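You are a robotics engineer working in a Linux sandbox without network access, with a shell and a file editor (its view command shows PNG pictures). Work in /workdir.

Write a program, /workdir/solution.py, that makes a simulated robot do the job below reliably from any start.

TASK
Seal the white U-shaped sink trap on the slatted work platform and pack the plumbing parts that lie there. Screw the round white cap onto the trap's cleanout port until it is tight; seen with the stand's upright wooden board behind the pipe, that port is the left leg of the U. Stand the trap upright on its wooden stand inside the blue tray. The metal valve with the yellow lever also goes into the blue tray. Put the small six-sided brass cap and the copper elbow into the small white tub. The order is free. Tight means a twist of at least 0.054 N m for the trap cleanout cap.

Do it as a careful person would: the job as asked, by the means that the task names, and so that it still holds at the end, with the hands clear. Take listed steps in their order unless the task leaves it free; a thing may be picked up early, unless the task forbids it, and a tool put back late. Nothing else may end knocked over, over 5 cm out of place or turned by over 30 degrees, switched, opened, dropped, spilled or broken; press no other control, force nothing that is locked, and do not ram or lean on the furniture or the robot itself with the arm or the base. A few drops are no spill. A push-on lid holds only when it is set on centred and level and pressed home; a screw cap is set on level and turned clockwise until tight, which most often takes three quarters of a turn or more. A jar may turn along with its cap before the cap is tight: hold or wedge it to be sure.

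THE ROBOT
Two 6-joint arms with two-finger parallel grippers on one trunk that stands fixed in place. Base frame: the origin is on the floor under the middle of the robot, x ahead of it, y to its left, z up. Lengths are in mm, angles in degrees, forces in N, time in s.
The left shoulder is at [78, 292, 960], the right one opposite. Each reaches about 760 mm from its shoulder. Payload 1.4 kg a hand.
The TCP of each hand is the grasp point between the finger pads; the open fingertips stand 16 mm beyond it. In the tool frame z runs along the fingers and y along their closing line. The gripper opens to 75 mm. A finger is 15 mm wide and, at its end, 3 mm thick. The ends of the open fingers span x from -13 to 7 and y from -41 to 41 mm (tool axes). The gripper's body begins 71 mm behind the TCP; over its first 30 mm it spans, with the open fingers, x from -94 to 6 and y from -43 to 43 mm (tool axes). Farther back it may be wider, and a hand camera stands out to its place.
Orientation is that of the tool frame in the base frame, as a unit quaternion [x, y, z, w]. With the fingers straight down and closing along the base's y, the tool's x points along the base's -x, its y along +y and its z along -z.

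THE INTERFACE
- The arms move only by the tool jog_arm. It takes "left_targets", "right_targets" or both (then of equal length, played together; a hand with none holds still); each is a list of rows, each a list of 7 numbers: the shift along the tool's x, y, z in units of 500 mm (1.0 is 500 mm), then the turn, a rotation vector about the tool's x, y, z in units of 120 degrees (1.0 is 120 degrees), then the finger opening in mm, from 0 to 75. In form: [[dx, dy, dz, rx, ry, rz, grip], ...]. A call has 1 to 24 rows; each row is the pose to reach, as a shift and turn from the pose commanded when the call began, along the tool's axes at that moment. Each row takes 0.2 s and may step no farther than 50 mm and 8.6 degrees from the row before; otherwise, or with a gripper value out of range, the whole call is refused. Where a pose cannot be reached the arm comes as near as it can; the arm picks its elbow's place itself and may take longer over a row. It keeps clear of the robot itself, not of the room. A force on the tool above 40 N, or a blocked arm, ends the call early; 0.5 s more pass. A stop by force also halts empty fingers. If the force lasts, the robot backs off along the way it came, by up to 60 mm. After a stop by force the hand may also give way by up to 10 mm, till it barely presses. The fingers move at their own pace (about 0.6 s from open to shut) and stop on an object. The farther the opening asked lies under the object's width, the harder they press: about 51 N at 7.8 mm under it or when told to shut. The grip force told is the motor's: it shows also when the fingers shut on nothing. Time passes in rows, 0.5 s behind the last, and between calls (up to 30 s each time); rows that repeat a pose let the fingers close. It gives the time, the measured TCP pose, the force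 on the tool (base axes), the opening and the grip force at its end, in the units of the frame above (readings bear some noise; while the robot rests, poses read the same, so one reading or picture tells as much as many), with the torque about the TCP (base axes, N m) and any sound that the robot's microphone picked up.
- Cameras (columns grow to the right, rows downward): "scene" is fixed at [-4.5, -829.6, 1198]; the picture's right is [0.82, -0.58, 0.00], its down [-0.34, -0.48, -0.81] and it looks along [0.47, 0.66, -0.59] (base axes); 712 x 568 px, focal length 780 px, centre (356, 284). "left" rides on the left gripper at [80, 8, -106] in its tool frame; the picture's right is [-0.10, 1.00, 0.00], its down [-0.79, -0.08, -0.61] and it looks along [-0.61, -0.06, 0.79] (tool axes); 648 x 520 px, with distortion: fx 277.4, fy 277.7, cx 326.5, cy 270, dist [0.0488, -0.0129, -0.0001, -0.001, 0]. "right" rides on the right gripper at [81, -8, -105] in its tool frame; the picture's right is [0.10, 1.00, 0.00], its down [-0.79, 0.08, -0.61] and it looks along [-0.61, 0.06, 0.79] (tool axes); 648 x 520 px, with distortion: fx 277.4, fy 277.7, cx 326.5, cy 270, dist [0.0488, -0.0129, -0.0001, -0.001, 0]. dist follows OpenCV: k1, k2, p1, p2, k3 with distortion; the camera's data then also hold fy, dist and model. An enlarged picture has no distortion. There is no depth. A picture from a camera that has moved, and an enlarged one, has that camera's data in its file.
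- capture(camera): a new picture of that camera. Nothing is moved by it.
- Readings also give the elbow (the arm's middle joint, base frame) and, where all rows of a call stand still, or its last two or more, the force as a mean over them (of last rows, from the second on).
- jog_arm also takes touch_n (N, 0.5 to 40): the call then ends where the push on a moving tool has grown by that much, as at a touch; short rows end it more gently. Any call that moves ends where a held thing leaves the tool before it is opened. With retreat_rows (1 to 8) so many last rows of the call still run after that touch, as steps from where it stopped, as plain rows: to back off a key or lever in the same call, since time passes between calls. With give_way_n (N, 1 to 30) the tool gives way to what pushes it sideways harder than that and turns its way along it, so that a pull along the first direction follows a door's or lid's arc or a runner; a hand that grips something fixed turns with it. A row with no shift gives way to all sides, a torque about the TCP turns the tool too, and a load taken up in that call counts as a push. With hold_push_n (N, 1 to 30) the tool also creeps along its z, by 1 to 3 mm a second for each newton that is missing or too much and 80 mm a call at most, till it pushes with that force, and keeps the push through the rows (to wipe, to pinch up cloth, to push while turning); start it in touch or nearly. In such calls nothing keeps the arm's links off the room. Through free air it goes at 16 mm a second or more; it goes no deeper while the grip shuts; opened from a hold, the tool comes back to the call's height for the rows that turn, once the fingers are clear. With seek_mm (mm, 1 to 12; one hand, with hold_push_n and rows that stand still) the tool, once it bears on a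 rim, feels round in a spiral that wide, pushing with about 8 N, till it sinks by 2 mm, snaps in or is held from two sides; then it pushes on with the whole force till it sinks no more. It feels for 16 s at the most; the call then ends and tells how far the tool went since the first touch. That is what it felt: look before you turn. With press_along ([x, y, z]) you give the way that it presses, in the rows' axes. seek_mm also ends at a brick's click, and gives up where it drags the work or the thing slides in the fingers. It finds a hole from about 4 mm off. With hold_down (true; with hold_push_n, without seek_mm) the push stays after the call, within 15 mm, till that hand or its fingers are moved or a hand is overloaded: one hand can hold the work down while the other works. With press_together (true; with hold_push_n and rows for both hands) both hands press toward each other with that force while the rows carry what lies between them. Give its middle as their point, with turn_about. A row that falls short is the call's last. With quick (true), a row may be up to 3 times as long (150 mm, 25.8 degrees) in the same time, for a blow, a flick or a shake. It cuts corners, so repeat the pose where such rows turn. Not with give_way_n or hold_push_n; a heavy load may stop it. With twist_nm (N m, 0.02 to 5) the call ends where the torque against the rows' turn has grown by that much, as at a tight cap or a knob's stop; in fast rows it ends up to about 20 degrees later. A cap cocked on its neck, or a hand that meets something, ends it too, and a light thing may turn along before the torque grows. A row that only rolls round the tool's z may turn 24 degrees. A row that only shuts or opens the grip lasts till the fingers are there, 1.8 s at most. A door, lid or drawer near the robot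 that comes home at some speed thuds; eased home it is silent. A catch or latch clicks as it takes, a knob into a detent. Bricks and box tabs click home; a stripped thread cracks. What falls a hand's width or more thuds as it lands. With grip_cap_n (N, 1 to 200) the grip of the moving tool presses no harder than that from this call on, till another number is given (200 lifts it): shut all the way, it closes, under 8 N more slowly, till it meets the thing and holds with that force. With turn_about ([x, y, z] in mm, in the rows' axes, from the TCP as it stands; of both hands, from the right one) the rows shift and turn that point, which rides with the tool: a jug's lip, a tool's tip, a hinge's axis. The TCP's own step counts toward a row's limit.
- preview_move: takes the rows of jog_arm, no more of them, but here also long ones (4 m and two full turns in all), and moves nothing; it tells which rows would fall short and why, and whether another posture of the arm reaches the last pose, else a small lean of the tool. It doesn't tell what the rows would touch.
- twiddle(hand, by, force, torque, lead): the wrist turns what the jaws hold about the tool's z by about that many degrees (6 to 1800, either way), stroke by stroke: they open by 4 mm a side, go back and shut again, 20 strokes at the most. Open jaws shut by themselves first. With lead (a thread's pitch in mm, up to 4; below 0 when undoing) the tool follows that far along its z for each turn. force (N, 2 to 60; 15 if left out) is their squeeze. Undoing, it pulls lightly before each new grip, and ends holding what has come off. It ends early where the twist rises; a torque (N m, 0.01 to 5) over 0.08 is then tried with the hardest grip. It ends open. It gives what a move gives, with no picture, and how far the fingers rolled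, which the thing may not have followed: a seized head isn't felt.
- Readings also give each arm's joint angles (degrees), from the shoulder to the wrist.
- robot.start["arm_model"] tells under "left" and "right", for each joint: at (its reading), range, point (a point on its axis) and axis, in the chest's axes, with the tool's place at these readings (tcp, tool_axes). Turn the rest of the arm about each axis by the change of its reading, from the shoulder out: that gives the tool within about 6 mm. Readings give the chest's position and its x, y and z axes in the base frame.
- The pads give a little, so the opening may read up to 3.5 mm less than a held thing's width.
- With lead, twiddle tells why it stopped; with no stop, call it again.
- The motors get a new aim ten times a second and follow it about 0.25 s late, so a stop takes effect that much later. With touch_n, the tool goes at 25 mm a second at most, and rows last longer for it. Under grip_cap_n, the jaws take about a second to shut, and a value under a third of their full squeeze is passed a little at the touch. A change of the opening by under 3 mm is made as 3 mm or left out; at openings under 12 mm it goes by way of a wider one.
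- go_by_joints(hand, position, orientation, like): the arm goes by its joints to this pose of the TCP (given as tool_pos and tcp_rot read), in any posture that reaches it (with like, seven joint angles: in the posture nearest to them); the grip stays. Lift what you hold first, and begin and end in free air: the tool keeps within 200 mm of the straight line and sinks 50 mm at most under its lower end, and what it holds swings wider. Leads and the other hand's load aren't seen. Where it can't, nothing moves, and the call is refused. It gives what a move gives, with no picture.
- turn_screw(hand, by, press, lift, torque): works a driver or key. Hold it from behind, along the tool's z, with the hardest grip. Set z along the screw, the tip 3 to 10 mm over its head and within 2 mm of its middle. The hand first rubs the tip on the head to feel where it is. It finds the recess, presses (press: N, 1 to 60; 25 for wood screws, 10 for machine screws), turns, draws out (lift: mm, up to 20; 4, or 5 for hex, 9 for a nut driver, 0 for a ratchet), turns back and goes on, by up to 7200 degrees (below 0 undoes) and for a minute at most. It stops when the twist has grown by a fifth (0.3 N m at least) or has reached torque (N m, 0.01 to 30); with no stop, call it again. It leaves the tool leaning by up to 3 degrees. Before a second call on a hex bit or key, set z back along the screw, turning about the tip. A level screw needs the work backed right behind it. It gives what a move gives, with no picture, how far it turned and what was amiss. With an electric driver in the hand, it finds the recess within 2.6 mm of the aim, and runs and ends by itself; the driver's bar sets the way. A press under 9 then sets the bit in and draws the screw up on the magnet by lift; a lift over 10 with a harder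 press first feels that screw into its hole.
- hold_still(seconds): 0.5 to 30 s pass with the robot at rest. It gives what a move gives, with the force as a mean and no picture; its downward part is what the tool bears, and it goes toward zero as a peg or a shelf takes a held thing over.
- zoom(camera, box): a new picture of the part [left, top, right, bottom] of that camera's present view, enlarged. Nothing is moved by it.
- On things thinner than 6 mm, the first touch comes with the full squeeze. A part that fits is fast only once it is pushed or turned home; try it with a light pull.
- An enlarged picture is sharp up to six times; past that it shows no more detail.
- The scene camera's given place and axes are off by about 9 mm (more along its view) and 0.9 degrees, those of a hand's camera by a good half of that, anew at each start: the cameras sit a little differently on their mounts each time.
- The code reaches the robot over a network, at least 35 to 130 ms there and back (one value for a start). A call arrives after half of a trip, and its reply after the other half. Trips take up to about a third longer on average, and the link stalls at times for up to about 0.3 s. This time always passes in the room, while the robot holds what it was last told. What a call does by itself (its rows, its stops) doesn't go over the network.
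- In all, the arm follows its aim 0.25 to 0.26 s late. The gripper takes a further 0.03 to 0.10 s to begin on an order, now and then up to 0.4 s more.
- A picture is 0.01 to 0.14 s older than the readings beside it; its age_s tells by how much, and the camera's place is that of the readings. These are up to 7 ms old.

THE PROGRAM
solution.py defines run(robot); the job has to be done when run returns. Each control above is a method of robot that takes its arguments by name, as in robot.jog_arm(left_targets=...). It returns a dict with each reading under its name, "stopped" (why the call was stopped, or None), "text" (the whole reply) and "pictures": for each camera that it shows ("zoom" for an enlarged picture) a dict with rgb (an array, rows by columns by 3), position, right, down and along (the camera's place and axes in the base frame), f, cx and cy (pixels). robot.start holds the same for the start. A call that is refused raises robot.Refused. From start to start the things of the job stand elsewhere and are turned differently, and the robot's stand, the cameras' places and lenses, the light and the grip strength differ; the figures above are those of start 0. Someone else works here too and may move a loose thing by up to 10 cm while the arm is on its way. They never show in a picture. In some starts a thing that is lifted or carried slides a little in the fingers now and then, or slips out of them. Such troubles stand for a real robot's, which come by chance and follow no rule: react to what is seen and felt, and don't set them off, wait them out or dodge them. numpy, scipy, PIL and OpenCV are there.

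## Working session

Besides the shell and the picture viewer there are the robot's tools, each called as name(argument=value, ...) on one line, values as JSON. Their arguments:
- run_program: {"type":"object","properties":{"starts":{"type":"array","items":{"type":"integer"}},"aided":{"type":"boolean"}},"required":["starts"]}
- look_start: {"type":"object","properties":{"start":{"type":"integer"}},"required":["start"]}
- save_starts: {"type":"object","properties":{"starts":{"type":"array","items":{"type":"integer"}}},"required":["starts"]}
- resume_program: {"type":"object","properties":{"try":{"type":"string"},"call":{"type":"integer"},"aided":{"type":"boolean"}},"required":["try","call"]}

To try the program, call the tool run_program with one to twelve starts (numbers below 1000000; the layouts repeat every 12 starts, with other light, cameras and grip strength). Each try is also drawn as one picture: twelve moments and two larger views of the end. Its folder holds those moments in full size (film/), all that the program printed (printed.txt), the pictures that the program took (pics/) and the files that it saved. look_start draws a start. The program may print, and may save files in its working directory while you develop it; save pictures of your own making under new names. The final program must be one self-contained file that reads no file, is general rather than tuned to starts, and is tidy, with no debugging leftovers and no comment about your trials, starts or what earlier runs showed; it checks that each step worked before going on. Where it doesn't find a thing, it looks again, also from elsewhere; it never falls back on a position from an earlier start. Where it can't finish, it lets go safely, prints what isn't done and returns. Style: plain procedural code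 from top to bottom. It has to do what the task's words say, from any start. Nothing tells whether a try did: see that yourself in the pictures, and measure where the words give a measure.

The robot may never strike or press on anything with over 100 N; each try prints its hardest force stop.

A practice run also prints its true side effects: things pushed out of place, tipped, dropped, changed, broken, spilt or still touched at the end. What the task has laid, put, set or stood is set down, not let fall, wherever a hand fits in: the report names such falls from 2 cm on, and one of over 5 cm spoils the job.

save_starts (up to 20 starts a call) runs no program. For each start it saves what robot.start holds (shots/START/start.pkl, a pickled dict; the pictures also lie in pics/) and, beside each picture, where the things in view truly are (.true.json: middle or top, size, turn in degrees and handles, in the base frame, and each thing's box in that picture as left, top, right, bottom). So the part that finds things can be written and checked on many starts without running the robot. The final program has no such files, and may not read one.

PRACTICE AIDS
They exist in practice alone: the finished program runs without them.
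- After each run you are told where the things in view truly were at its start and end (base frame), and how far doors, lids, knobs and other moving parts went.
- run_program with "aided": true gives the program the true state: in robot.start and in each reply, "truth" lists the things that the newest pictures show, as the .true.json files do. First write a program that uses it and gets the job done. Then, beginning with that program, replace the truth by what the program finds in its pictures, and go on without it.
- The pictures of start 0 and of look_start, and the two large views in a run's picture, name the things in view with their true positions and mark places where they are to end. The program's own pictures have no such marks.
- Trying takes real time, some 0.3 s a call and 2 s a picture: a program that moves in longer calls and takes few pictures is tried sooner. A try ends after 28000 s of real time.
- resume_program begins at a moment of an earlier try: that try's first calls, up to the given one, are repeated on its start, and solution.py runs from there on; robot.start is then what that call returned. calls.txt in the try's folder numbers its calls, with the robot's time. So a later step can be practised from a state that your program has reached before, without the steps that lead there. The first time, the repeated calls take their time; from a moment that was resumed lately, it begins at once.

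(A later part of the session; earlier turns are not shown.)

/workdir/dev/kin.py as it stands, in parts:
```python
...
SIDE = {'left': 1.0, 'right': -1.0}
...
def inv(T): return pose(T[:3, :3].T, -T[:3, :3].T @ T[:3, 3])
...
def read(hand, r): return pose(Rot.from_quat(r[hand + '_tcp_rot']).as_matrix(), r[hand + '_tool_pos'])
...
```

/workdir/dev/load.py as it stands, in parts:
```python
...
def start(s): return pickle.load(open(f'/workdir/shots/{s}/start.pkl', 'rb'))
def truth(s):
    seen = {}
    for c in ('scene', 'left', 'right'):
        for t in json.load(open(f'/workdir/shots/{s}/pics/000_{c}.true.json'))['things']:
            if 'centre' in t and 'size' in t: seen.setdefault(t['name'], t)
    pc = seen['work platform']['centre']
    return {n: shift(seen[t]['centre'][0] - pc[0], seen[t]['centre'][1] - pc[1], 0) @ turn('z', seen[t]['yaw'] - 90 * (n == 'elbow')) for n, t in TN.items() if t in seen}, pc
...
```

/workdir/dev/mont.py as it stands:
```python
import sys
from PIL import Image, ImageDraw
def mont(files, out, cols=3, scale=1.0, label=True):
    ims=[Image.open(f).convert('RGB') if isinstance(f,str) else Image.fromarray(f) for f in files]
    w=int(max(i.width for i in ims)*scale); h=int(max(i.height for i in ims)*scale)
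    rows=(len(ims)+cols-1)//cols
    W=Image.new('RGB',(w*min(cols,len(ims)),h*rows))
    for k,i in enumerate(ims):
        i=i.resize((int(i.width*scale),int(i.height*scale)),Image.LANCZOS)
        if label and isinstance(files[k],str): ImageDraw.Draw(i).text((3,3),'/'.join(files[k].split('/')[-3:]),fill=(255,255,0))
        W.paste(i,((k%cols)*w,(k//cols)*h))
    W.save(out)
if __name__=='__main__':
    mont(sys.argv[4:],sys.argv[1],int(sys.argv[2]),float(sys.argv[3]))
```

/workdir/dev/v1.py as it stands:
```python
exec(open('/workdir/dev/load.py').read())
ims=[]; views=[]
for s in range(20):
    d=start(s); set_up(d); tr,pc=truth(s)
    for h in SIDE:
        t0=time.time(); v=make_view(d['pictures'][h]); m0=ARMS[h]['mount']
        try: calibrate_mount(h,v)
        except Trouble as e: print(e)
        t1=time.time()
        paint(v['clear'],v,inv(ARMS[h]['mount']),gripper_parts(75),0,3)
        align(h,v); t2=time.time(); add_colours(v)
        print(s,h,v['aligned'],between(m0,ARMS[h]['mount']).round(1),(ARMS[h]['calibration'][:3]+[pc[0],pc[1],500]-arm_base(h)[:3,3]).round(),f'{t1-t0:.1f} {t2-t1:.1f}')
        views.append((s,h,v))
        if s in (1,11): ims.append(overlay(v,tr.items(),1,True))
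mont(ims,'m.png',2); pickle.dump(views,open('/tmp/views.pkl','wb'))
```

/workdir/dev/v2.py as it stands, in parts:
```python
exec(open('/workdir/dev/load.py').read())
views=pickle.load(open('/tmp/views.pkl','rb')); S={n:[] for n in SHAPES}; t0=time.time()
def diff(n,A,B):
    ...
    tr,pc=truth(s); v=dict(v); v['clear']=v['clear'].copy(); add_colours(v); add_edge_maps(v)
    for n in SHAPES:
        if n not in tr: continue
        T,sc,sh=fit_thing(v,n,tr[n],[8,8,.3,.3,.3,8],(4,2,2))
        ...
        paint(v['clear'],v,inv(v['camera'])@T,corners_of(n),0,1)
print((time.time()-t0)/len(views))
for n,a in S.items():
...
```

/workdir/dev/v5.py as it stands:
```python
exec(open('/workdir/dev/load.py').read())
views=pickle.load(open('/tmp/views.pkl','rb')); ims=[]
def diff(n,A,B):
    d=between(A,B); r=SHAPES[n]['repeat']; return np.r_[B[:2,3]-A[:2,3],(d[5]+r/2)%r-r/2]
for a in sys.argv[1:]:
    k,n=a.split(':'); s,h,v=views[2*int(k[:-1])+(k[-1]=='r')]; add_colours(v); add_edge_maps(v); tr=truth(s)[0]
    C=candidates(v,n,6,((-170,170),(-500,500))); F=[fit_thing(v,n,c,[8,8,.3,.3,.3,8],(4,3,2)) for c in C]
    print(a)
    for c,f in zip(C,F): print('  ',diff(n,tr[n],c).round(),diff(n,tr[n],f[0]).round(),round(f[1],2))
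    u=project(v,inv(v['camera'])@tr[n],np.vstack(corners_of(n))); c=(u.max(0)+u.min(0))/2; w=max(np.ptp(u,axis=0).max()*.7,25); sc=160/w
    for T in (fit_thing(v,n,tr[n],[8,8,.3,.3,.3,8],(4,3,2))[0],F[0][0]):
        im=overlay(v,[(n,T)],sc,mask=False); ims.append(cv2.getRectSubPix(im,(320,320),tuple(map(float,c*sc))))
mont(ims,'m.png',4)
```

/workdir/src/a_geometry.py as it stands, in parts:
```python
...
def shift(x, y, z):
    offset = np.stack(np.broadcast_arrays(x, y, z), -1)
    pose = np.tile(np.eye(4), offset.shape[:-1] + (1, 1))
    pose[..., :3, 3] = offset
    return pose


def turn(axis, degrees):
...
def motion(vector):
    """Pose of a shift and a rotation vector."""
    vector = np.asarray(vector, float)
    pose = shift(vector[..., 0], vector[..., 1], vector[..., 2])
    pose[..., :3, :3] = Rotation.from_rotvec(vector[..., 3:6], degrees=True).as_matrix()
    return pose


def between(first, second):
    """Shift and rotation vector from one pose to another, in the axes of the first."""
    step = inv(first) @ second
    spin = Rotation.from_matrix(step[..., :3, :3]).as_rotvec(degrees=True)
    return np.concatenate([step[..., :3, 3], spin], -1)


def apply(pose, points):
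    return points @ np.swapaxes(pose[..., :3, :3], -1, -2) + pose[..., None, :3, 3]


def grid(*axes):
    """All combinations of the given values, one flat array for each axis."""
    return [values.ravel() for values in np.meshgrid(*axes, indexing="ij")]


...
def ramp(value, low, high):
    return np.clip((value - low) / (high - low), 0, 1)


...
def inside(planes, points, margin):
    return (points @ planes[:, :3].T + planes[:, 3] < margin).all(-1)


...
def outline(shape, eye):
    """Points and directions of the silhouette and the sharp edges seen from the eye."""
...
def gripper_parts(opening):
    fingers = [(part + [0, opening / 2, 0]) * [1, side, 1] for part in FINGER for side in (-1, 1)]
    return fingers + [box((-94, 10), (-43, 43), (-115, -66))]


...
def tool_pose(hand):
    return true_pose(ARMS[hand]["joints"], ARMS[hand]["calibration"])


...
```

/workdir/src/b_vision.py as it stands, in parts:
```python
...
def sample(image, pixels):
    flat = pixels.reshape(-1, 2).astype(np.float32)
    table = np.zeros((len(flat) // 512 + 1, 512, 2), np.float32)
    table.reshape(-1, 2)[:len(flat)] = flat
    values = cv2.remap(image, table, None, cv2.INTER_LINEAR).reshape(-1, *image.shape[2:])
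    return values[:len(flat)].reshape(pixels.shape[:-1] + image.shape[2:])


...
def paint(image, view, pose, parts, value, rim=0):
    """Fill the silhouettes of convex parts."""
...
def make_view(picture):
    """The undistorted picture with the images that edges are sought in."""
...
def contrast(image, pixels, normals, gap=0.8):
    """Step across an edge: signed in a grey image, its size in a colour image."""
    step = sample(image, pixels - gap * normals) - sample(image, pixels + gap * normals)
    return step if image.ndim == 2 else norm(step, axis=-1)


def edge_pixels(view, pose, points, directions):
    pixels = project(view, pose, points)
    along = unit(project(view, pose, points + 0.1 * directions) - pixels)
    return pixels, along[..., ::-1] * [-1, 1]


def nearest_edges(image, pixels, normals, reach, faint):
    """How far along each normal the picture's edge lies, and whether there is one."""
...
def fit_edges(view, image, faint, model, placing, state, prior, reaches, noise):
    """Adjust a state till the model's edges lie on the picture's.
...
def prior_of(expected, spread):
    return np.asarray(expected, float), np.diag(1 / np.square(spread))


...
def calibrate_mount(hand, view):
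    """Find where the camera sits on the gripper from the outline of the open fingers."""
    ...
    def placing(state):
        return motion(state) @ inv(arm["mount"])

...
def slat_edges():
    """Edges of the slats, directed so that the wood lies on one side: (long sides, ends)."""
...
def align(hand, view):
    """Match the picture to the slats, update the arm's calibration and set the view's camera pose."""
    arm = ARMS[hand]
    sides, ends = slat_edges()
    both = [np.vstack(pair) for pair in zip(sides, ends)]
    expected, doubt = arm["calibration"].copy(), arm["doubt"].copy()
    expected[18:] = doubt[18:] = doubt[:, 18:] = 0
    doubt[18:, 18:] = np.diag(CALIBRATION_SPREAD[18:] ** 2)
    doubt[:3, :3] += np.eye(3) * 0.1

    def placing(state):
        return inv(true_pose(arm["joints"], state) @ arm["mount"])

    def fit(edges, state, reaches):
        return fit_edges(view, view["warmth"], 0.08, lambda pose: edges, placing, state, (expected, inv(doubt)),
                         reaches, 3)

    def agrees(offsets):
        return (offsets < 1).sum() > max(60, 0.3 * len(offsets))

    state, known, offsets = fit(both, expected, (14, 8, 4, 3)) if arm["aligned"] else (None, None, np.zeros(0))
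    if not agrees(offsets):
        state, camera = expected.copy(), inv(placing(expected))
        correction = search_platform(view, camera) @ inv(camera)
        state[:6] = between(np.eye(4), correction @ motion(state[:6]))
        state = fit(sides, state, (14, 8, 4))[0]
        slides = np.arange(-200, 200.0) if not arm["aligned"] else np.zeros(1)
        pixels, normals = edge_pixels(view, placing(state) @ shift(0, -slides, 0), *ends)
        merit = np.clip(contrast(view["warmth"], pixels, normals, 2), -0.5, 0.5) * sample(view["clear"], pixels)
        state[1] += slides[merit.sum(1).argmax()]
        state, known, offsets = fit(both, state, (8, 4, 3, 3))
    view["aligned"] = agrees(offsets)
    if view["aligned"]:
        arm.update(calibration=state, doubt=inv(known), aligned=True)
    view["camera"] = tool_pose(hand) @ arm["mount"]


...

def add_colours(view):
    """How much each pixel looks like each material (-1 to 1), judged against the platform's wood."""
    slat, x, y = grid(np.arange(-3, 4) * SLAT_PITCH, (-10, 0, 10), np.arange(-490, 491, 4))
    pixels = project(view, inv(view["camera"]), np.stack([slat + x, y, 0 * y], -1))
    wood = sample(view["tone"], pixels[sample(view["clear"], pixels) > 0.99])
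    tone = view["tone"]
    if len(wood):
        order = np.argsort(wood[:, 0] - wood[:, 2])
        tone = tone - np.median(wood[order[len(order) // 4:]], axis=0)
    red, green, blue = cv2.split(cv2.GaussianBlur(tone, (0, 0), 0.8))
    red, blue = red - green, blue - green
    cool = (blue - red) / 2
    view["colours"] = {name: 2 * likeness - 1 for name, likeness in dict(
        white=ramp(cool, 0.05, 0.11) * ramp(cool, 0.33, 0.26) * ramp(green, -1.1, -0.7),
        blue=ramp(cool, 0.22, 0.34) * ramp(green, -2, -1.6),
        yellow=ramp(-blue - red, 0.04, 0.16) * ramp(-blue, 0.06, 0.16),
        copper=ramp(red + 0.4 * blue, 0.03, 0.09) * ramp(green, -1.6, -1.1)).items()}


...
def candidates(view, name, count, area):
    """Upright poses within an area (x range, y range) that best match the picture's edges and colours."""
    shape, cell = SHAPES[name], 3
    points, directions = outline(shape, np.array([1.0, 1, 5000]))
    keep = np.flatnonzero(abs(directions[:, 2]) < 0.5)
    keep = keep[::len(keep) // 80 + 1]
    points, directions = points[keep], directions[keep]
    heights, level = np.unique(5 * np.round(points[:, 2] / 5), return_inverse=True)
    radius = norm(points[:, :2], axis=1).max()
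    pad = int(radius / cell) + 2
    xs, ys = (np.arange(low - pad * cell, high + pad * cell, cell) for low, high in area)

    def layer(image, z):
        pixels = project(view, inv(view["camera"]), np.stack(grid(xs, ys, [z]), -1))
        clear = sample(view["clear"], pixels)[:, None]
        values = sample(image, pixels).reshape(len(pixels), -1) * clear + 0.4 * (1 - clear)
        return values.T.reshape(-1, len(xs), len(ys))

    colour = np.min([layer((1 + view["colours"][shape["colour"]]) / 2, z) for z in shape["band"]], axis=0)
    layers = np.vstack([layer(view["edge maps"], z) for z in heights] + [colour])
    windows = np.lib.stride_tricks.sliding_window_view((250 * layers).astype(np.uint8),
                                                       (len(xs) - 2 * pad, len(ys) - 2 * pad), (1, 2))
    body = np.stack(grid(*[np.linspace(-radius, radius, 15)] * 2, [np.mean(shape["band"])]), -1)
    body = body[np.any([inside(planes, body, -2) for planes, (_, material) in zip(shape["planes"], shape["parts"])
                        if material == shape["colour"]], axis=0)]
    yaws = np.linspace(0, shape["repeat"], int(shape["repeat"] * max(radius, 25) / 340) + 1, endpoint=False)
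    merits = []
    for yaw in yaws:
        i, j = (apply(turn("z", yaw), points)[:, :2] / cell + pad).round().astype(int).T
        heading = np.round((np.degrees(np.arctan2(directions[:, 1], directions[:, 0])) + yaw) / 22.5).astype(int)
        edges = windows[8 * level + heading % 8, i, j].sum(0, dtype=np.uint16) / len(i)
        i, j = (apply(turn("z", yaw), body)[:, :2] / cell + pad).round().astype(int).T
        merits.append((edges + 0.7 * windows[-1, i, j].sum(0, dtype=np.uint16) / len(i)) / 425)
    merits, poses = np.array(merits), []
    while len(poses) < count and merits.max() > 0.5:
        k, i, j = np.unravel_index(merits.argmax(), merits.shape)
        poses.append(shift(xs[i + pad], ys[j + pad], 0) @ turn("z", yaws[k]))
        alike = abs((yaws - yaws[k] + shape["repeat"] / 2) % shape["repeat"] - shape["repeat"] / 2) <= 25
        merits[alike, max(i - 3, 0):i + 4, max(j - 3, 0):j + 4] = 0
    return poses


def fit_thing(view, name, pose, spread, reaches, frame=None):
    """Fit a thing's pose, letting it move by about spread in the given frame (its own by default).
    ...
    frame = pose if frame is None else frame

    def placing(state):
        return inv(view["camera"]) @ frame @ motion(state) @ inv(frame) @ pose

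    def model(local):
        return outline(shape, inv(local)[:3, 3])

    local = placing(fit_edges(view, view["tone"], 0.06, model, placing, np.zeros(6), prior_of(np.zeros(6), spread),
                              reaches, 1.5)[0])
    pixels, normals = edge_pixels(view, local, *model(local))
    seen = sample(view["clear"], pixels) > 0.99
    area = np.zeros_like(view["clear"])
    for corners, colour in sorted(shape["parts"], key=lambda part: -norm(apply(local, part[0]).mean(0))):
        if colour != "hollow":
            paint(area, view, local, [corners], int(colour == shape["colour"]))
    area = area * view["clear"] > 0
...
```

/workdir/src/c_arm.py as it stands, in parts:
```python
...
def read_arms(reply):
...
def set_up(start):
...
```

View /workdir/m.png

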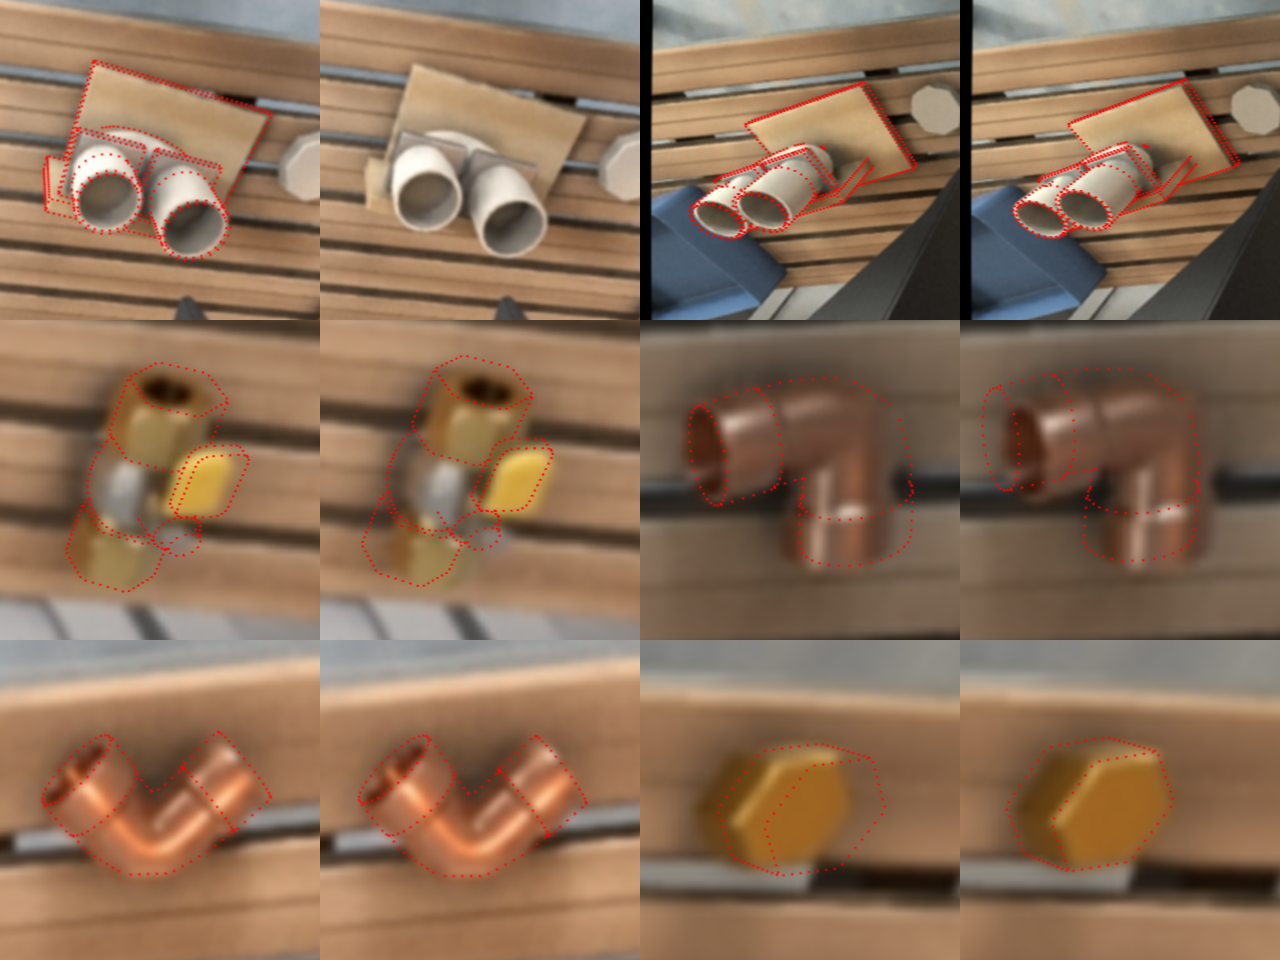

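```bash
cd /workdir; python3 - <<'EOF'
s=open('src/b_vision.py').read()
s=s.replace("state, known, offsets = fit(both, expected, (14, 8, 4, 3)) if","state, known, offsets = fit(sides, expected, (14, 8, 4, 3)) if")
old=s[s.index("        slides = np.arange(-200"):s.index('    view["aligned"] = agrees')]
new='''        if not arm["aligned"]:
            slides = np.arange(-200, 200.0)
            pixels, normals = edge_pixels(view, placing(state) @ shift(0, -slides, 0), *ends)
            merit = np.clip(contrast(view["warmth"], pixels, normals, 2), -0.5, 0.5) * sample(view["clear"], pixels)
            state[1] += slides[merit.sum(1).argmax()]
            sides = [np.vstack(pair) for pair in zip(sides, ends)]
        state, known, offsets = fit(sides, state, (8, 4, 3, 3))
'''
s=s.replace(old,new).replace("    both = [np.vstack(pair) for pair in zip(sides, ends)]\n","")
s=s.replace('''view["colours"] = {name: 2 * likeness - 1 for name, likeness in dict(''','''view["colours"] = dict(''').replace("ramp(green, -1.6, -1.1)).items()}","ramp(green, -1.6, -1.1))").replace("(-1 to 1), judged","(0 to 1), judged")
s=s.replace('''layer((1 + view["colours"][shape["colour"]]) / 2, z)''','''layer(view["colours"][shape["colour"]], z)''')
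old=s[s.index("    body = np.stack(grid(*[np.linspace"):s.index("    yaws = np.linspace(0, shape")]
new='''    spots = np.stack(grid(*[np.linspace(-radius, radius, 13)] * 2, [np.mean(shape["band"])]), -1)
    spots = spots[norm(spots[:, :2], axis=1) <= radius]
    coloured = [planes for planes, part in zip(shape["planes"], shape["parts"]) if part[1] == shape["colour"]]
    body, near = (np.any([inside(planes, spots, margin) for planes in coloured], axis=0) for margin in (-1, 2))
    weights = body / body.sum() - RARITY[shape["colour"]] * ~near / (~near).sum()
    spots, weights = spots[weights != 0], weights[weights != 0].astype(np.float32)
'''
s=s.replace(old,new)
s=s.replace("    radius = norm(points[:, :2], axis=1).max()\n","    radius = norm(points[:, :2], axis=1).max() + 8\n")
s=s.replace('''        i, j = (apply(turn("z", yaw), body)[:, :2] / cell + pad).round().astype(int).T
        merits.append((edges + 0.7 * windows[-1, i, j].sum(0, dtype=np.uint16) / len(i)) / 425)''','''        i, j = (apply(turn("z", yaw), spots)[:, :2] / cell + pad).round().astype(int).T
        tint = np.tensordot(weights, windows[-1, i, j], 1) * (0.25 + RARITY[shape["colour"]])
        merits.append((edges + tint) / 250)''')
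s=s.replace("merits.max() > 0.5:","merits.max() > 0.6:").replace("max(radius, 25) / 340","radius / 380")
s=s.replace("def add_colours(view):",'RARITY = dict(white=0, blue=0.7, yellow=1, copper=1)  # how surely a colour belongs to a thing\n\n\ndef add_colours(view):')
old=s[s.index("    local = placing(fit_edges(view, view[\"tone\"]"):]
new='''    likeness, rarity = view["colours"][shape["colour"]], RARITY[shape["colour"]]
    image = np.dstack([view["tone"] * (1 - 0.5 * rarity), likeness * (0.1 + 0.4 * rarity)])
    local = placing(fit_edges(view, image, 0.06, model, placing, np.zeros(6), prior_of(np.zeros(6), spread),
                              reaches, 1.5)[0])
    pixels, normals = edge_pixels(view, local, *model(local))
    seen = sample(view["clear"], pixels) > 0.99
    area = np.zeros_like(view["clear"])
    for corners, colour in sorted(shape["parts"], key=lambda part: -norm(apply(local, part[0]).mean(0))):
        if colour != "hollow":
            paint(area, view, local, [corners], int(colour == shape["colour"]))
    if seen.sum() < 8 or not (area * view["clear"]).any():
        return pose, 0, 0
    pixels, normals = pixels[seen], normals[seen]
    across = np.max([contrast(image, pixels + step * normals, normals) for step in (-0.8, 0, 0.8)], axis=0)
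    along = contrast(image, pixels, normals[:, ::-1] * [-1, 1])
    edges = ramp(across, 0.03, 0.12) * ramp(along / (across + 0.01), 0.65, 0.3)
    width = 2 * int(5 * view["focal"][0] / norm(local[:3, 3])) + 3
    ring = cv2.dilate(area, np.ones((width, width), np.uint8)) - area
    within, around = (np.average(likeness, weights=part * view["clear"] + 1e-9) for part in (area, ring))
    return view["camera"] @ local, edges.mean() * ramp(within - rarity * around, 0, 0.5 + 0.4 * rarity), seen.mean()

'''
s=s.replace(old,new)
open('src/b_vision.py','w').write(s)
s=open('dev/v2.py').read()
s=s.replace("    for n in SHAPES:\n        if n not in tr","    c=max([fit_thing(v,'white cap',shift(0,dy,0)@tr['white cap'],[8,8,.3,.3,.3,8],(4,3,2)) for dy in (-12,-6,0,6,12)],key=lambda c:c[1]); dy=c[0][1,3]-tr['white cap'][1,3]; DY.append(dy); tr={k:shift(0,dy,0)@T for k,T in tr.items()}\n    for n in SHAPES:\n        if n not in tr").replace("t0=time.time()","t0=time.time(); DY=[]").replace("print((time.time()-t0)/len(views))","print((time.time()-t0)/len(views),np.round(DY))")
open('dev/v2.py','w').write(s)
EOF
cat >> dev/v1.py <<'EOF'
for run,s in (('003_start0',0),('003_start3',3),('004_start0',0)):
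    d=start(s); set_up(d)
    for h in SIDE:
        v=make_view(d['pictures'][h]); calibrate_mount(h,v); paint(v['clear'],v,inv(ARMS[h]['mount']),gripper_parts(75),0,3); align(h,v)
    for l in pickle.load(open(f'runs/{run}/log.pkl','rb')):
        if l['kind']!='pic' or 'zoom' in l['tag'] or l['cam']=='scene' or l['tag']=='gripper': continue
        h=l['cam']; read_arms(l['state']); v=make_view(l['pic']); paint(v['clear'],v,inv(ARMS[h]['mount']),gripper_parts(ARMS[h]['opening']),0,3)
        C=tool_pose(h); align(h,v); print(run,h,v['aligned'],between(C,tool_pose(h)).round(1),v['camera'][:3,3].round())
        views.append((s,h,v))
pickle.dump(views,open('/tmp/views.pkl','wb'))
EOF
python3 dev/v1.py | tail -n +41 | cut -c1-100 | awk 'NR<=22 || /False/';  python3 dev/v2.py
```

```text
003_start0 left True [-5.6  0.   1.5  0.3  0.4  0.2] [-234.  304.  246.]
003_start0 left True [ 1.8 -1.  -1.8  0.1  0.2  0.2] [-80. 244. 354.]
003_start0 left True [-0.3  1.1  0.2 -0.3  0.2 -0.1] [-125.  213.  373.]
003_start0 left True [-1.7 -2.  -1.4  0.  -0.1 -0.1] [-121.  -10.  362.]
003_start0 left True [ 1.4 -2.   0.4  0.2  0.3 -0.1] [-83. 115. 321.]
003_start0 left True [ 0.1  0.7  1.4 -0.2  0.1  0.3] [-186.  248.  260.]
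003_start0 left True [ 0.2 -2.  -1.5  0.2 -0.1 -0.4] [ 76. 512. 300.]
003_start0 left True [-0.7  0.2  0.7  0.1 -0.2  0.3] [-144.  467.  389.]
003_start0 left True [-2.1 -0.8 -0.3  0.  -0.3  0.1] [-238.  131.  285.]
003_start0 left True [ 4.   5.5  4.  -0.6  0.8  0. ] [ -9. 250. 318.]
003_start0 left True [-1.4  2.1 -1.  -0.4 -0.2 -0.2] [-95. 418. 345.]
003_start0 left True [-1.4 -0.  -1.3  0.1 -0.3  0.1] [-70. 307. 409.]
003_start0 left True [ 1.6  0.4  0.5 -0.1  0.2  0.1] [-132.  364.  282.]
003_start0 left True [ 0.5 -0.2 -0.4  0.1  0.2 -0.3] [-60. 419. 352.]
003_start0 left True [ 0.5 -0.7 -2.   0.1  0.1  0.3] [ -9.  54. 297.]
003_start0 left True [ 0.5  0.4  0.5 -0.   0.1 -0.1] [-150.  257.  291.]
003_start0 left True [-1.6 -0.3  0.3  0.1 -0.3 -0.1] [-175.  264.  388.]
003_start0 left True [-0.2  0.  -0.   0.  -0.   0. ] [-173.  264.  389.]
003_start0 left True [0.  0.1 0.1 0.  0.  0. ] [-173.  264.  389.]
003_start0 right True [-1.3 -0.6 -1.3  0.  -0.1 -0. ] [ -70. -344.  307.]
003_start0 right True [-1.8  1.2  1.7 -0.3 -0.1 -0.3] [-210. -196.  310.]
003_start0 right True [ 1.4  0.2 -0.5 -0.1  0.2  0.2] [ -97. -169.  360.]
003_start3 right False [ 0. -0.  0. -0. -0.  0.] [ -13. -238.  305.]
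2.691926286770747 [  2.   4.   1.  -2.   0.  -4.   4.  -6.   5.  -3.  -1.  -3.   1.  -2.  -2.  -1.   1.  -5.   1.  -1.  -3.   2.  -2.   1.  -3.   3.   1.   4.   0.  -4.  -2.  -5.   0.  -2.   0.  -2.   3.  -3.  -0.
  -2.   4. -12.  -3.  -7.  -9.   1. -12.   2.  -3. -12.  -1.  -2. -12.   0.  -5. -12.  -3.  -2.  -2.  -8. -12. -12.   5.   5. -12.   4.   4. -12. -12.   4.   5.   4. -13. -12.   3.   3.   3.   3.
  -2.  -4.  -1.  -1.  -2. -12.  -6. -12.  -4. -12.  -1.  -0.   0. -12.  -1.  -0.  -0.   0.  -0.  -0. -12.  -1.   2.   1. -12.  -5. -12. -12.   1. -12.   2. -12.   3.  -1.   0.  -2.  -2.  -2.   3.
   1.  13.   5. -12.  -0.  -4.  -3.  -0.  -1.  -1.  -1.  -1.  -3.]
tray 52 true [0.   0.3  0.67] found [0.   0.04 0.81] false [0.44 0.8  0.92] err [0.44 1.12 0.05] [1.17 1.25 0.35] yL/R 2.3 1.0 rank [ 6 30  2  6  0  5  3]
     [3.   0.   0.79 0.46 0.5  0.82 0.32 0.16 0.24 5.  ]
     [ 6.    0.    0.92  0.61  0.82  0.81 -0.07  2.71  0.49  0.  ]
     [ 8.    1.    0.71  0.7   0.    0.73 -2.25  1.75 -0.87 -1.  ]
     [ 8.    0.    0.82  0.83  0.    0.87  0.84  4.38  0.34 -1.  ]
     [15.    0.    0.85  0.48  0.5   0.82  1.15  1.34 -0.31  4.  ]
     [17.    0.    0.97  0.59  0.    0.78 -0.06  1.67 -0.16 -1.  ]
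tub 57 true [0.34 0.84 0.92] found [0.   0.42 0.91] false [0.64 0.78 0.96] err [-0.75 -0.44  0.04] [0.58 1.44 0.44] yL/R -0.8 0.2 rank [ 6 50  1]
     [12.    1.    0.76  0.97  0.83  0.92  0.41 -0.71 -0.23  1.  ]
     [ 0.    1.    1.    0.49  0.    0.95 -0.04  0.01  0.48 -1.  ]
     [ 0.    1.    0.98  0.9   0.88  0.86 -0.12 -1.08 -0.23  0.  ]
     [ 0.    1.    1.    0.4   0.    0.92 -1.45 -0.44  0.3  -1.  ]
     [ 0.    1.    0.86  0.36  0.    0.6   0.9  -0.16  0.78 -1.  ]
     [ 0.    1.    1.    0.34  0.    0.91  0.36  0.25  0.12 -1.  ]
trap 81 true [0.35 0.74 0.85] found [0.   0.74 0.83] false [0.54 0.67 0.86] err [1.   0.62 0.22] [0.63 0.94 0.34] yL/R 0.2 1.1 rank [ 4 76  1]
     [ 0.    0.    0.84  0.44  0.    0.82  0.19  1.19 -0.2  -1.  ]
     [ 0.    0.    1.    0.35  0.    0.86 -0.07  0.23  0.16 -1.  ]
     [3.   1.   0.75 0.86 0.76 0.77 0.88 0.32 0.54 0.  ]
     [ 3.    1.    0.89  0.45  0.    0.73 -0.7  -0.09  1.02 -1.  ]
     [ 3.    1.    1.    0.51  0.    0.85 -0.7   0.64  0.69 -1.  ]
     [0.   0.   1.   0.84 0.71 0.71 1.1  1.15 0.24 0.  ]
valve 83 true [0.   0.47 0.55] found [0.   0.27 0.49] false [0.23 0.34 0.6 ] err [-0.71  0.26  0.45] [0.8  1.35 0.84] yL/R -0.0 0.8 rank [ 5 62  9  2  3  0  2]
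     [ 0.    1.    1.    0.5   0.48  0.26 -0.92 -1.3   0.81  1.  ]
     [ 2.    0.    1.    0.5   0.4   0.21 -0.95  0.44  1.15  0.  ]
     [ 3.    1.    1.    0.53  0.47  0.22 -1.02 -0.93  0.02  0.  ]
     [ 3.    0.    1.    0.5   0.27  0.17 -0.02  3.07  1.98  0.  ]
     [ 4.    1.    0.97  0.44  0.16  0.14 -2.76 -0.39  1.    0.  ]
     [ 5.    0.    1.    0.56  0.49  0.27 -0.46  0.53 -0.27  0.  ]
elbow 73 true [0.12 0.36 0.52] found [0.   0.3  0.51] false [0.21 0.3  0.61] err [ 0.45 -1.05  0.04] [0.79 1.1  1.4 ] yL/R -1.2 -0.7 rank [ 5 63  4  0  1]
     [1.   0.   0.76 0.24 0.34 0.32 0.82 1.19 3.65 1.  ]
     [ 2.    0.    0.72  0.28  0.21  0.25 -0.47 -0.71 -3.05  1.  ]
     [ 3.    1.    1.    0.18  0.5   0.29  0.52 -0.51 -2.67  0.  ]
     [ 4.    1.    1.    0.12  0.    0.61  0.19 -0.22  2.74 -1.  ]
     [ 4.    0.    0.8   0.56  0.47  0.38  0.41 -1.54 -2.12  0.  ]
     [ 5.    1.    1.    0.47  0.47  0.21  0.1  -1.59 -0.04  0.  ]
white cap 94 true [0.83 0.87 0.91] found [0.77 0.86 0.9 ] false [0.45 0.57 0.65] err [ 0.44 -0.01 -0.22] [0.26 0.38 1.14] yL/R 0.0 -0.0 rank [ 0 94]
brass cap 72 true [0.04 0.67 0.79] found [0.   0.68 0.78] false [0.59 0.75 0.83] err [ 0.29 -0.84  0.28] [0.7  0.99 2.1 ] yL/R -0.9 -0.3 rank [ 2 68  1  1]
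     [ 2.    0.    1.    0.76  0.73  0.69  0.83  0.52 -0.46  0.  ]
     [ 6.    1.    1.    0.75  0.73  0.68 -0.18 -0.45  0.56  0.  ]
     [ 9.    1.    1.    0.8   0.73  0.72  0.86 -1.16 -1.57  0.  ]
     [11.    1.    1.    0.86  0.74  0.72  1.19 -1.04  1.38  0.  ]
     [18.    0.    1.    0.67  0.69  0.65 -0.39  0.52 -0.22  1.  ]
     [ 0.    1.    1.    0.09  0.    0.83  0.75  2.12 -0.46 -1.  ]
```

```bash
cd /workdir; python3 dev/v5.py 3r:tray 17r:tray 4l:valve 2r:valve 4l:elbow 1r:elbow
```

```text
3r:tray
   [1. 5. 0.] [-0.  5.  1.] 0.82
   [ 7. 20.  0.] [ 8. 20.  0.] 0.43
   [-14.   8.   0.] [-14.   7.  -0.] 0.5
   [-29.  11.  -2.] [-30.  12.  -1.] 0.56
   [13. -1. -2.] [12. -1. -3.] 0.4
   [ 1. -7. -5.] [ 1. -7. -5.] 0.5
17r:tray
   [ 2.  5. -0.] [ 3.  5. -0.] 0.78
   [-4. 17. -3.] [-5. 18. -3.] 0.45
   [ 8. -7. -0.] [ 8. -5. -0.] 0.45
   [-10.  -4.  -0.] [-11.  -3.  -1.] 0.47
   [-10.  29.   2.] [-11.  30.   2.] 0.41
   [14.  5. -5.] [13.  5. -5.] 0.39
4l:valve
   [6. 6. 5.] [6. 6. 4.] 0.16
   [-18.   0. -17.] [-21.  -0. -20.] 0.14
   [   3.    6. -172.] [   1.    6. -175.] 0.14
   [-120.    6.  137.] [-119.    4.  135.] 0.32
   [-18.   3. 166.] [-19.   3. 166.] 0.0
   [ -57.   -6. -150.] [ -59.   -6. -156.] 0.31
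2r:valve
   [ 2. -4.  3.] [ 2. -4.  2.] 0.4
   [   2.   -4. -173.] [   1.   -5. -176.] 0.2
   [ -13.   26. -107.] [ -13.   25. -110.] 0.19
   [-10.  32.  69.] [-6. 33. 70.] 0.18
   [ 29.  32. 136.] [ 29.  29. 134.] 0.21
   [ 26.  32. -41.] [ 26.  31. -44.] 0.19
4l:elbow
   [-2. -4.  5.] [-2. -4.  1.] 0.61
   [  -2.   -4. -179.] [  -3.   -5. -178.] 0.2
   [-11.  -4.  33.] [-12.  -5.  32.] 0.24
   [  4.  -4. -22.] [  4.  -4. -24.] 0.22
   [  -8.   -1. -152.] [  -7.   -2. -153.] 0.2
   [  10.    5. -170.] [  10.    5. -174.] 0.18
1r:elbow
   [ -1.  -8. 167.] [ -0.  -9. 163.] 0.32
   [ 2. -8. -9.] [  2.  -7. -11.] 0.34
   [ -7.  -8. -36.] [ -7. -10. -37.] 0.25
   [  2.   4. 157.] [  1.   4. 158.] 0.38
   [   8.   13. -147.] [   7.   12. -144.] 0.2
   [ 11.   4. -18.] [ 10.   2. -21.] 0.19
```

View /workdir/m.png

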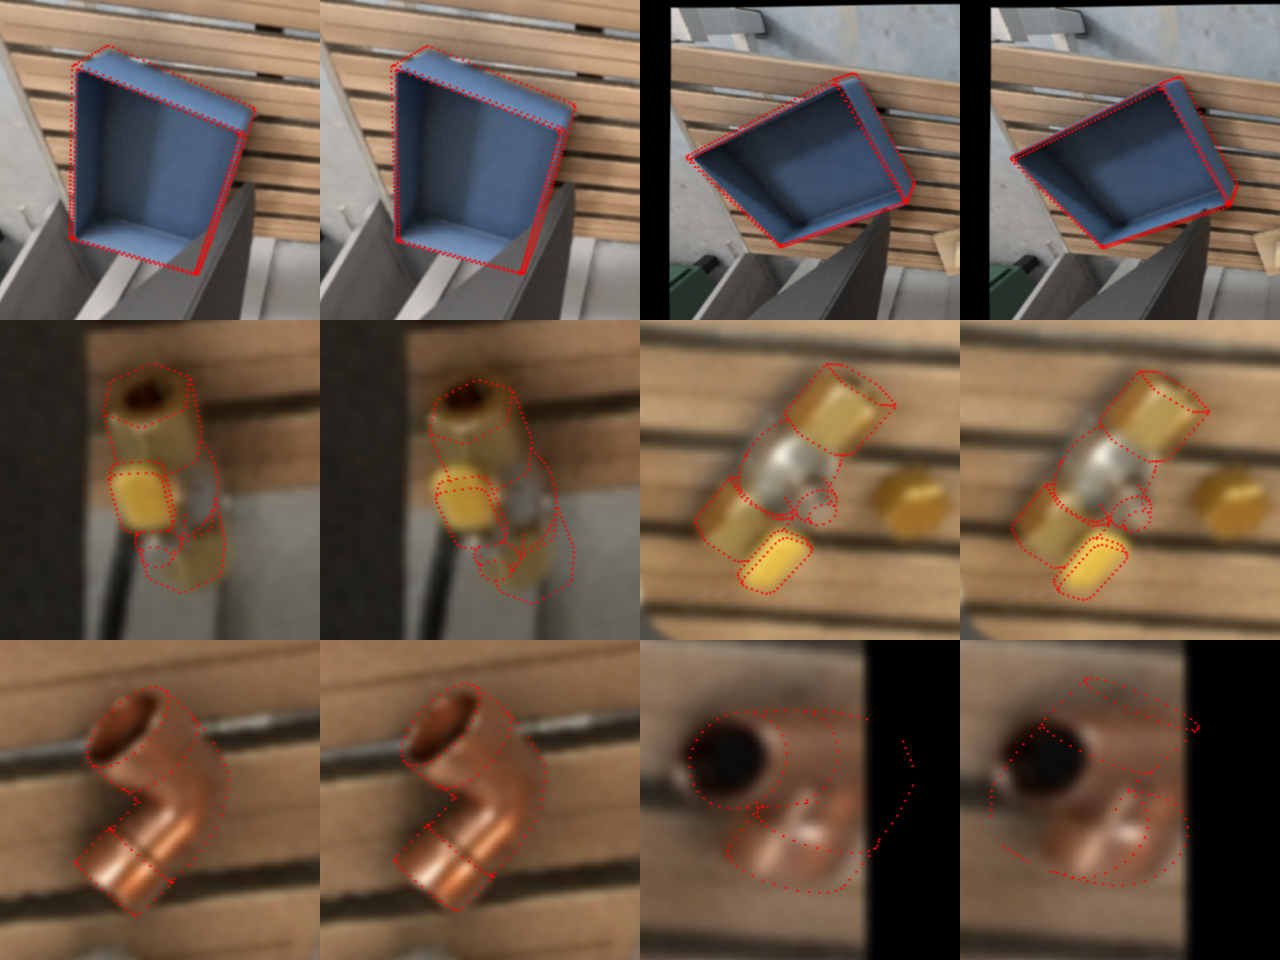

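```bash
cd /workdir; cat > dev/v6.py <<'EOF'
exec(open('/workdir/dev/load.py').read())
from scipy.optimize import least_squares
views=pickle.load(open('/tmp/views.pkl','rb')); R=[]
for s,h,v in views[:40]:
    tr=truth(s)[0]; add_colours(v); O=[]; W=inv(v['camera'])
    def obs(im,P,D,Wl,reach,faint):
        px,n=edge_pixels(v,Wl,P,D); ok=sample(v['clear'],px)>.99; P,px,n=P[ok],px[ok],n[ok]
        off,f=nearest_edges(im,px,n,np.full(len(P),reach),faint); return P[f],(px+off[:,None]*n)[f],n[f]
    S=obs(v['warmth'],*slat_edges()[0],W,2.5,.1); O=[S]
    for n in ('tray','tub','trap','white cap','brass cap'):
        if n not in tr: continue
        T,sc,sh=max([fit_thing(v,n,shift(0,dy,0)@tr[n],[8,8,2,.3,.3,8],(4,3,2,2)) for dy in (-12,-6,0,6,12)],key=lambda c:c[1])
        if sc<.7 or sh<.5: continue
        P,q,nn=obs(v['tone'],*outline(SHAPES[n],inv(W@T)[:3,3]),W@T,2.5,.1); O.append((apply(tr[n],P),q,nn))
    P,q,nn=(np.vstack(a) for a in zip(*O)); out=[]
    def res(x):
        L=apply(motion(x[:6])@W,P); u=L[:,:2]/L[:,2:]; u=u*(1+x[7]/100*(u**2).sum(1,keepdims=True))
        return ((u*v['focal']*(1+x[6]/100)+v['centre']+x[8:10]-q)*nn).sum(1)
    for sig in ([1e-3,1e-3,1e-3,1e-3],[5,1e-3,1e-3,1e-3],[5,5,10,10]):
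        r=least_squares(lambda x:np.r_[res(x)/.4,x[6:]/sig],np.zeros(10),loss='soft_l1'); out.append((r.cost,r.x))
    d=start(s); set_up(d); m0=ARMS[h]['mount']; calibrate_mount(h,make_view(d['pictures'][h]))
    x=out[0][1]; print(s,h[0],len(O),round(d['pictures'][h]['f'],1),[int(o[0]) for o in out],'pose',x[:6].round(1),'f',out[1][1][6].round(1),'all',out[2][1][6:].round(1),'mz',between(m0,ARMS[h]['mount'])[2].round())
EOF
python3 dev/v6.py
```

```text
0 l 5 277.4 [1633, 1630, 1461] pose [-2.1 -4.4  3.6 -0.5  0.3  0. ] f 0.5 all [0.5 0.2 1.3 6. ] mz 0.0
0 r 5 277.4 [2244, 2213, 1959] pose [3.4 5.7 2.5 0.7 0.2 0.1] f 1.0 all [ 3.8  0.4 -0.4  6.5] mz -0.0
1 l 6 277.4 [2368, 2191, 2140] pose [-1.8 -5.4  2.5 -0.5  0.2  0. ] f -3.1 all [-1.1  0.1  2.5  3.4] mz -2.0
1 r 6 277.4 [2240, 2104, 2003] pose [ 1.7 -4.6  1.8 -0.5 -0.2 -0.1] f -3.2 all [-3.7  0.3  4.  -0.7] mz 0.0
2 l 6 277.4 [2368, 2336, 2199] pose [-5.1 -6.6  2.4 -0.7  0.5  0.1] f -2.0 all [-4.7 -0.6 -8.1  0.2] mz 1.0
2 r 6 277.4 [2034, 2029, 1902] pose [ 1.5 -4.4  1.8 -0.5 -0.2 -0.1] f -0.5 all [0.6 0.4 0.  5.3] mz -1.0
3 l 5 277.4 [2333, 2220, 1987] pose [-3.8 -8.2  4.2 -0.8  0.7  0.1] f -2.1 all [-0.8 -0.3  1.5  7.6] mz 6.0
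3 r 6 277.4 [2521, 2513, 2174] pose [-1.2 -6.7  4.2 -0.7 -0.  -0. ] f -0.7 all [1.7 0.9 0.4 7.1] mz 1.0
4 l 5 277.4 [1665, 1623, 1428] pose [ 0.7 -7.4  4.8 -0.8  0.2 -0. ] f -2.0 all [-2.6  0.3 -4.3  4.9] mz 3.0
4 r 6 277.4 [2436, 2425, 2058] pose [ 1.  -3.6  3.  -0.3 -0.1 -0. ] f 0.6 all [ 2.9  0.5 -2.7  7.8] mz -1.0
5 l 5 277.4 [955, 938, 901] pose [-0.3  1.3  0.5  0.2 -0.  -0. ] f -1.0 all [1.6 0.1 0.  4.7] mz -12.0
5 r 6 277.4 [2551, 2540, 2190] pose [ 0.8 -6.6  3.3 -0.6 -0.  -0.1] f 0.9 all [ 6.5  0.4  2.7 14.8] mz -3.0
6 l 5 277.4 [1528, 1451, 1356] pose [-0.4 -2.7  2.2 -0.3  0.2  0. ] f -2.2 all [-1.4  0.1 -0.9  2.8] mz 16.0
6 r 6 277.4 [2223, 2144, 1734] pose [ 3.3 -1.4  2.9 -0.1 -0.   0. ] f -2.1 all [ 2.4  0.4 -1.7  8.8] mz 14.0
7 l 5 277.4 [1619, 1599, 1544] pose [-4.3  1.4  1.3  0.1  0.3 -0. ] f 0.8 all [3.2 0.5 6.1 3.5] mz -6.0
7 r 5 277.4 [2031, 1993, 1761] pose [ 2.3  0.3  2.   0.1 -0.1  0. ] f 1.3 all [1.8 0.1 2.  7.1] mz -10.0
8 l 6 277.4 [2312, 2107, 1998] pose [-3.1 -3.8  2.2 -0.3  0.4  0.1] f -3.2 all [-1.   0.   4.6  4.3] mz 9.0
8 r 6 277.4 [2567, 2544, 2302] pose [-0.7 -8.4  4.1 -0.8  0.  -0.1] f -1.7 all [ 5.   0.5  2.  11.2] mz -9.0
9 l 5 277.4 [1317, 1239, 1176] pose [-1.6 -3.6  1.3 -0.4  0.1  0. ] f -2.8 all [-2.3  0.3 -4.2  2.1] mz 4.0
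9 r 6 277.4 [2829, 2682, 2317] pose [ 1.7 -4.1  1.8 -0.5 -0.  -0. ] f -3.3 all [ 3.8  0.4 -3.9 12.9] mz 3.0
10 l 6 277.4 [2152, 2152, 2150] pose [-4.   0.1 -0.3 -0.   0.2  0. ] f 0.1 all [ 0.3 -0.1  0.5  0.4] mz -8.0
10 r 4 277.4 [1502, 1475, 1359] pose [ 3.7  0.4  0.9  0.  -0.  -0. ] f -0.9 all [ 2.1  0.1 -0.8  6.6] mz 10.0
11 l 6 277.4 [1944, 1944, 1817] pose [-6.4  1.3  0.9  0.1  0.4  0. ] f 0.1 all [1.4 0.1 3.8 3.5] mz 6.0
11 r 5 277.4 [1893, 1887, 1681] pose [ 4.1 -1.7  1.8 -0.2 -0.1 -0. ] f 0.7 all [2.5 0.3 0.3 6.4] mz 8.0
12 l 5 277.4 [1206, 1198, 1136] pose [-4.3  3.3  0.9  0.4  0.2 -0. ] f 0.6 all [ 0.5 -0.3 -0.2  2.2] mz 1.0
12 r 5 277.4 [2122, 2103, 1893] pose [3.3 4.6 1.1 0.5 0.1 0.1] f 0.7 all [ 4.7  0.3 -0.3  7.4] mz 8.0
13 l 6 277.4 [2003, 1886, 1836] pose [-1.5 -6.1  2.4 -0.6  0.2  0. ] f -3.2 all [-2.   0.1  0.3  2.8] mz 7.0
13 r 6 277.4 [1967, 1959, 1897] pose [ 5.   2.5  0.5  0.2 -0.1 -0. ] f 0.5 all [2.1 0.2 2.5 4.1] mz 2.0
14 l 6 277.4 [2321, 2171, 2068] pose [-3.8 -6.2  3.3 -0.7  0.3  0. ] f -4.5 all [-3.7 -0.5 -4.6  4. ] mz -9.0
14 r 6 277.4 [2339, 2310, 2168] pose [ 1.4 -5.   1.6 -0.5 -0.2 -0.1] f -1.2 all [-0.1  0.5  0.1  4. ] mz -1.0
15 l 6 277.4 [2134, 2095, 1880] pose [-6.5  0.2  1.   0.   0.5  0.1] f -0.9 all [ 1.9 -0.2  8.5  5.5] mz 25.0
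15 r 6 277.4 [2483, 2457, 1990] pose [-1.7 -7.5  4.  -0.8  0.  -0. ] f -1.1 all [1.6 0.9 1.5 7.5] mz -13.0
16 l 5 277.4 [1703, 1591, 1527] pose [ 0.  -2.6  2.1 -0.2 -0.  -0. ] f -2.4 all [-1.3  0.1 -2.1  2.1] mz 10.0
16 r 6 277.4 [3299, 3299, 2654] pose [ 1.1 -6.4  3.6 -0.6  0.  -0. ] f 0.1 all [ 3.4  0.6 -5.6  9.5] mz 1.0
17 l 5 277.4 [1291, 1170, 971] pose [-5.6 -7.6  2.4 -0.8  0.5  0.1] f -3.4 all [ 2.8  0.3  3.1 12.7] mz 13.0
17 r 6 277.4 [2570, 2549, 2343] pose [ 1.2 -8.1  3.7 -0.9 -0.2 -0.1] f 1.1 all [ 5.3  0.5  0.6 10.4] mz 13.0
18 l 6 277.4 [2320, 2246, 2101] pose [-2.6 -6.4  3.1 -0.7  0.6  0.1] f -2.3 all [-2.5 -0.6 -2.3  3.8] mz -13.0
18 r 5 277.4 [2788, 2736, 2221] pose [ 1.4 -4.7  4.1 -0.5 -0.  -0. ] f -2.6 all [ 3.8  0.8 -5.  13.9] mz 10.0
19 l 5 277.4 [2140, 2130, 1970] pose [-4.1 -1.1  1.6 -0.1  0.4  0. ] f 0.6 all [1.7 0.4 2.8 6.7] mz -2.0
19 r 6 277.4 [2142, 2139, 1954] pose [-0.4 -2.1  3.6 -0.2  0.1 -0. ] f -0.6 all [1.8 0.9 1.6 7.1] mz -6.0
```

```bash
cd /workdir; cat > dev/v7.py <<'EOF'
exec(open('/workdir/dev/load.py').read())
views=pickle.load(open('/tmp/views.pkl','rb')); D=[]
for s,h,v in views[:40]+views[40::3]:
    if not v['aligned']: continue
    tr=truth(s)[0]; add_colours(v); W=inv(v['camera'])
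    def obs(im,P,D,Wl,reach,faint):
        px,n=edge_pixels(v,Wl,P,D); ok=sample(v['clear'],px)>.99; P,px,n=P[ok],px[ok],n[ok]
        off,f=nearest_edges(im,px,n,np.full(len(P),reach),faint); return P[f],(px+off[:,None]*n)[f],n[f]
    O=[obs(v['warmth'],*slat_edges()[0],W,2.5,.1)]; ids=[0]
    for k,n in enumerate(('tray','tub','trap','white cap','brass cap')):
        if n not in tr: continue
        T,sc,sh=max([fit_thing(v,n,shift(0,dy,0)@tr[n],[8,8,2,.3,.3,8],(4,3,2,2)) for dy in (-12,-6,0,6,12)],key=lambda c:c[1])
        if sc<.75 or sh<.5: continue
        P,q,nn=obs(v['tone'],*outline(SHAPES[n],inv(W@T)[:3,3]),W@T,2.5,.1); O.append((apply(tr[n],P),q,nn)); ids.append(k+1)
    if len(O)>=4: D.append((v['focal'],v['centre'],v['camera'],np.concatenate([np.full(len(o[0]),i) for o,i in zip(O,ids)]),*(np.vstack(a) for a in zip(*O))))
pickle.dump(D,open('/tmp/D.pkl','wb'))
EOF
python3 dev/v7.py; cat > dev/v8.py <<'EOF'
exec(open('/workdir/dev/load.py').read())
D=pickle.load(open('/tmp/D.pkl','rb')); print(len(D))
def res(d,x,g):
    f,c,C,ids,P,q,n=d; P=P.copy(); m=ids==0
    k=np.round(P[m,0]/SLAT_PITCH); side=np.sign(P[m,0]-k*SLAT_PITCH); t=(P[m,0]-C[0,3])/C[2,3]; far=side*t>0; outer=k*side==3
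    P[m,0]+=k*g[0]+side*(g[1]+np.where(far,g[2],g[3])*abs(t)+g[4]*outer)+g[5]
    L=apply(motion(x)@inv(C),P); u=L[:,:2]/L[:,2:]; u=u*(1+g[9]/100*(u**2).sum(1,keepdims=True))
    return ((u*f*(1+g[6]/100)+c+g[7:9]-q)*n).sum(1)
for name,sg in (('none',[1e-4]*10),('pitch',[9,9]+[1e-4]*8),('slat',[9]*6+[1e-4]*4),('all',[9]*10)):
    X=np.zeros((len(D),6)); g=np.zeros(10)
    for it in range(8):
        H=np.diag(1/np.square(sg)); b=H@g; K=[]; R=[]
        for d,x in zip(D,X):
            r=res(d,x,g); Jx=np.stack([res(d,x+1e-3*e,g)-r for e in np.eye(6)])*1e3; Jg=np.stack([res(d,x,g+1e-3*e)-r for e in np.eye(10)])*1e3
            w=1/(1+(r/(2 if it<3 else .7))**2); A=np.linalg.inv((Jx*w)@Jx.T); B=(Jx*w)@Jg.T; bx=Jx@(w*r)
            H=H+(Jg*w)@Jg.T-B.T@A@B; b=b+Jg@(w*r)-B.T@A@bx; K.append((A,B,bx)); R.append(r)
        dg=-np.linalg.solve(H,b); g+=dg; X-=np.array([A@(bx+B@dg) for A,B,bx in K])
    R=np.concatenate(R); ids=np.concatenate([d[3] for d in D]); print(name,g,[np.median(abs(R[ids==i])).round(3).item() for i in range(6)])
EOF
python3 dev/v8.py
```

```text
54
none [ 0. -0. -0. -0.  0. -0.  0.  0.  0.  0.] [0.23, 0.911, 0.595, 0.612, 0.497, 0.606]
pitch [ 0.36  0.03  0.    0.    0.   -0.    0.    0.   -0.    0.  ] [0.218, 0.86, 0.617, 0.576, 0.424, 0.56]
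slat [ 0.32 -0.19 -0.1   0.99  0.43 -0.23 -0.    0.    0.    0.  ] [0.213, 0.848, 0.617, 0.548, 0.421, 0.554]
all [ 0.24 -0.22 -0.03  0.93  0.4  -0.3   0.32  0.98  1.34  0.14] [0.214, 0.821, 0.612, 0.556, 0.421, 0.554]
```

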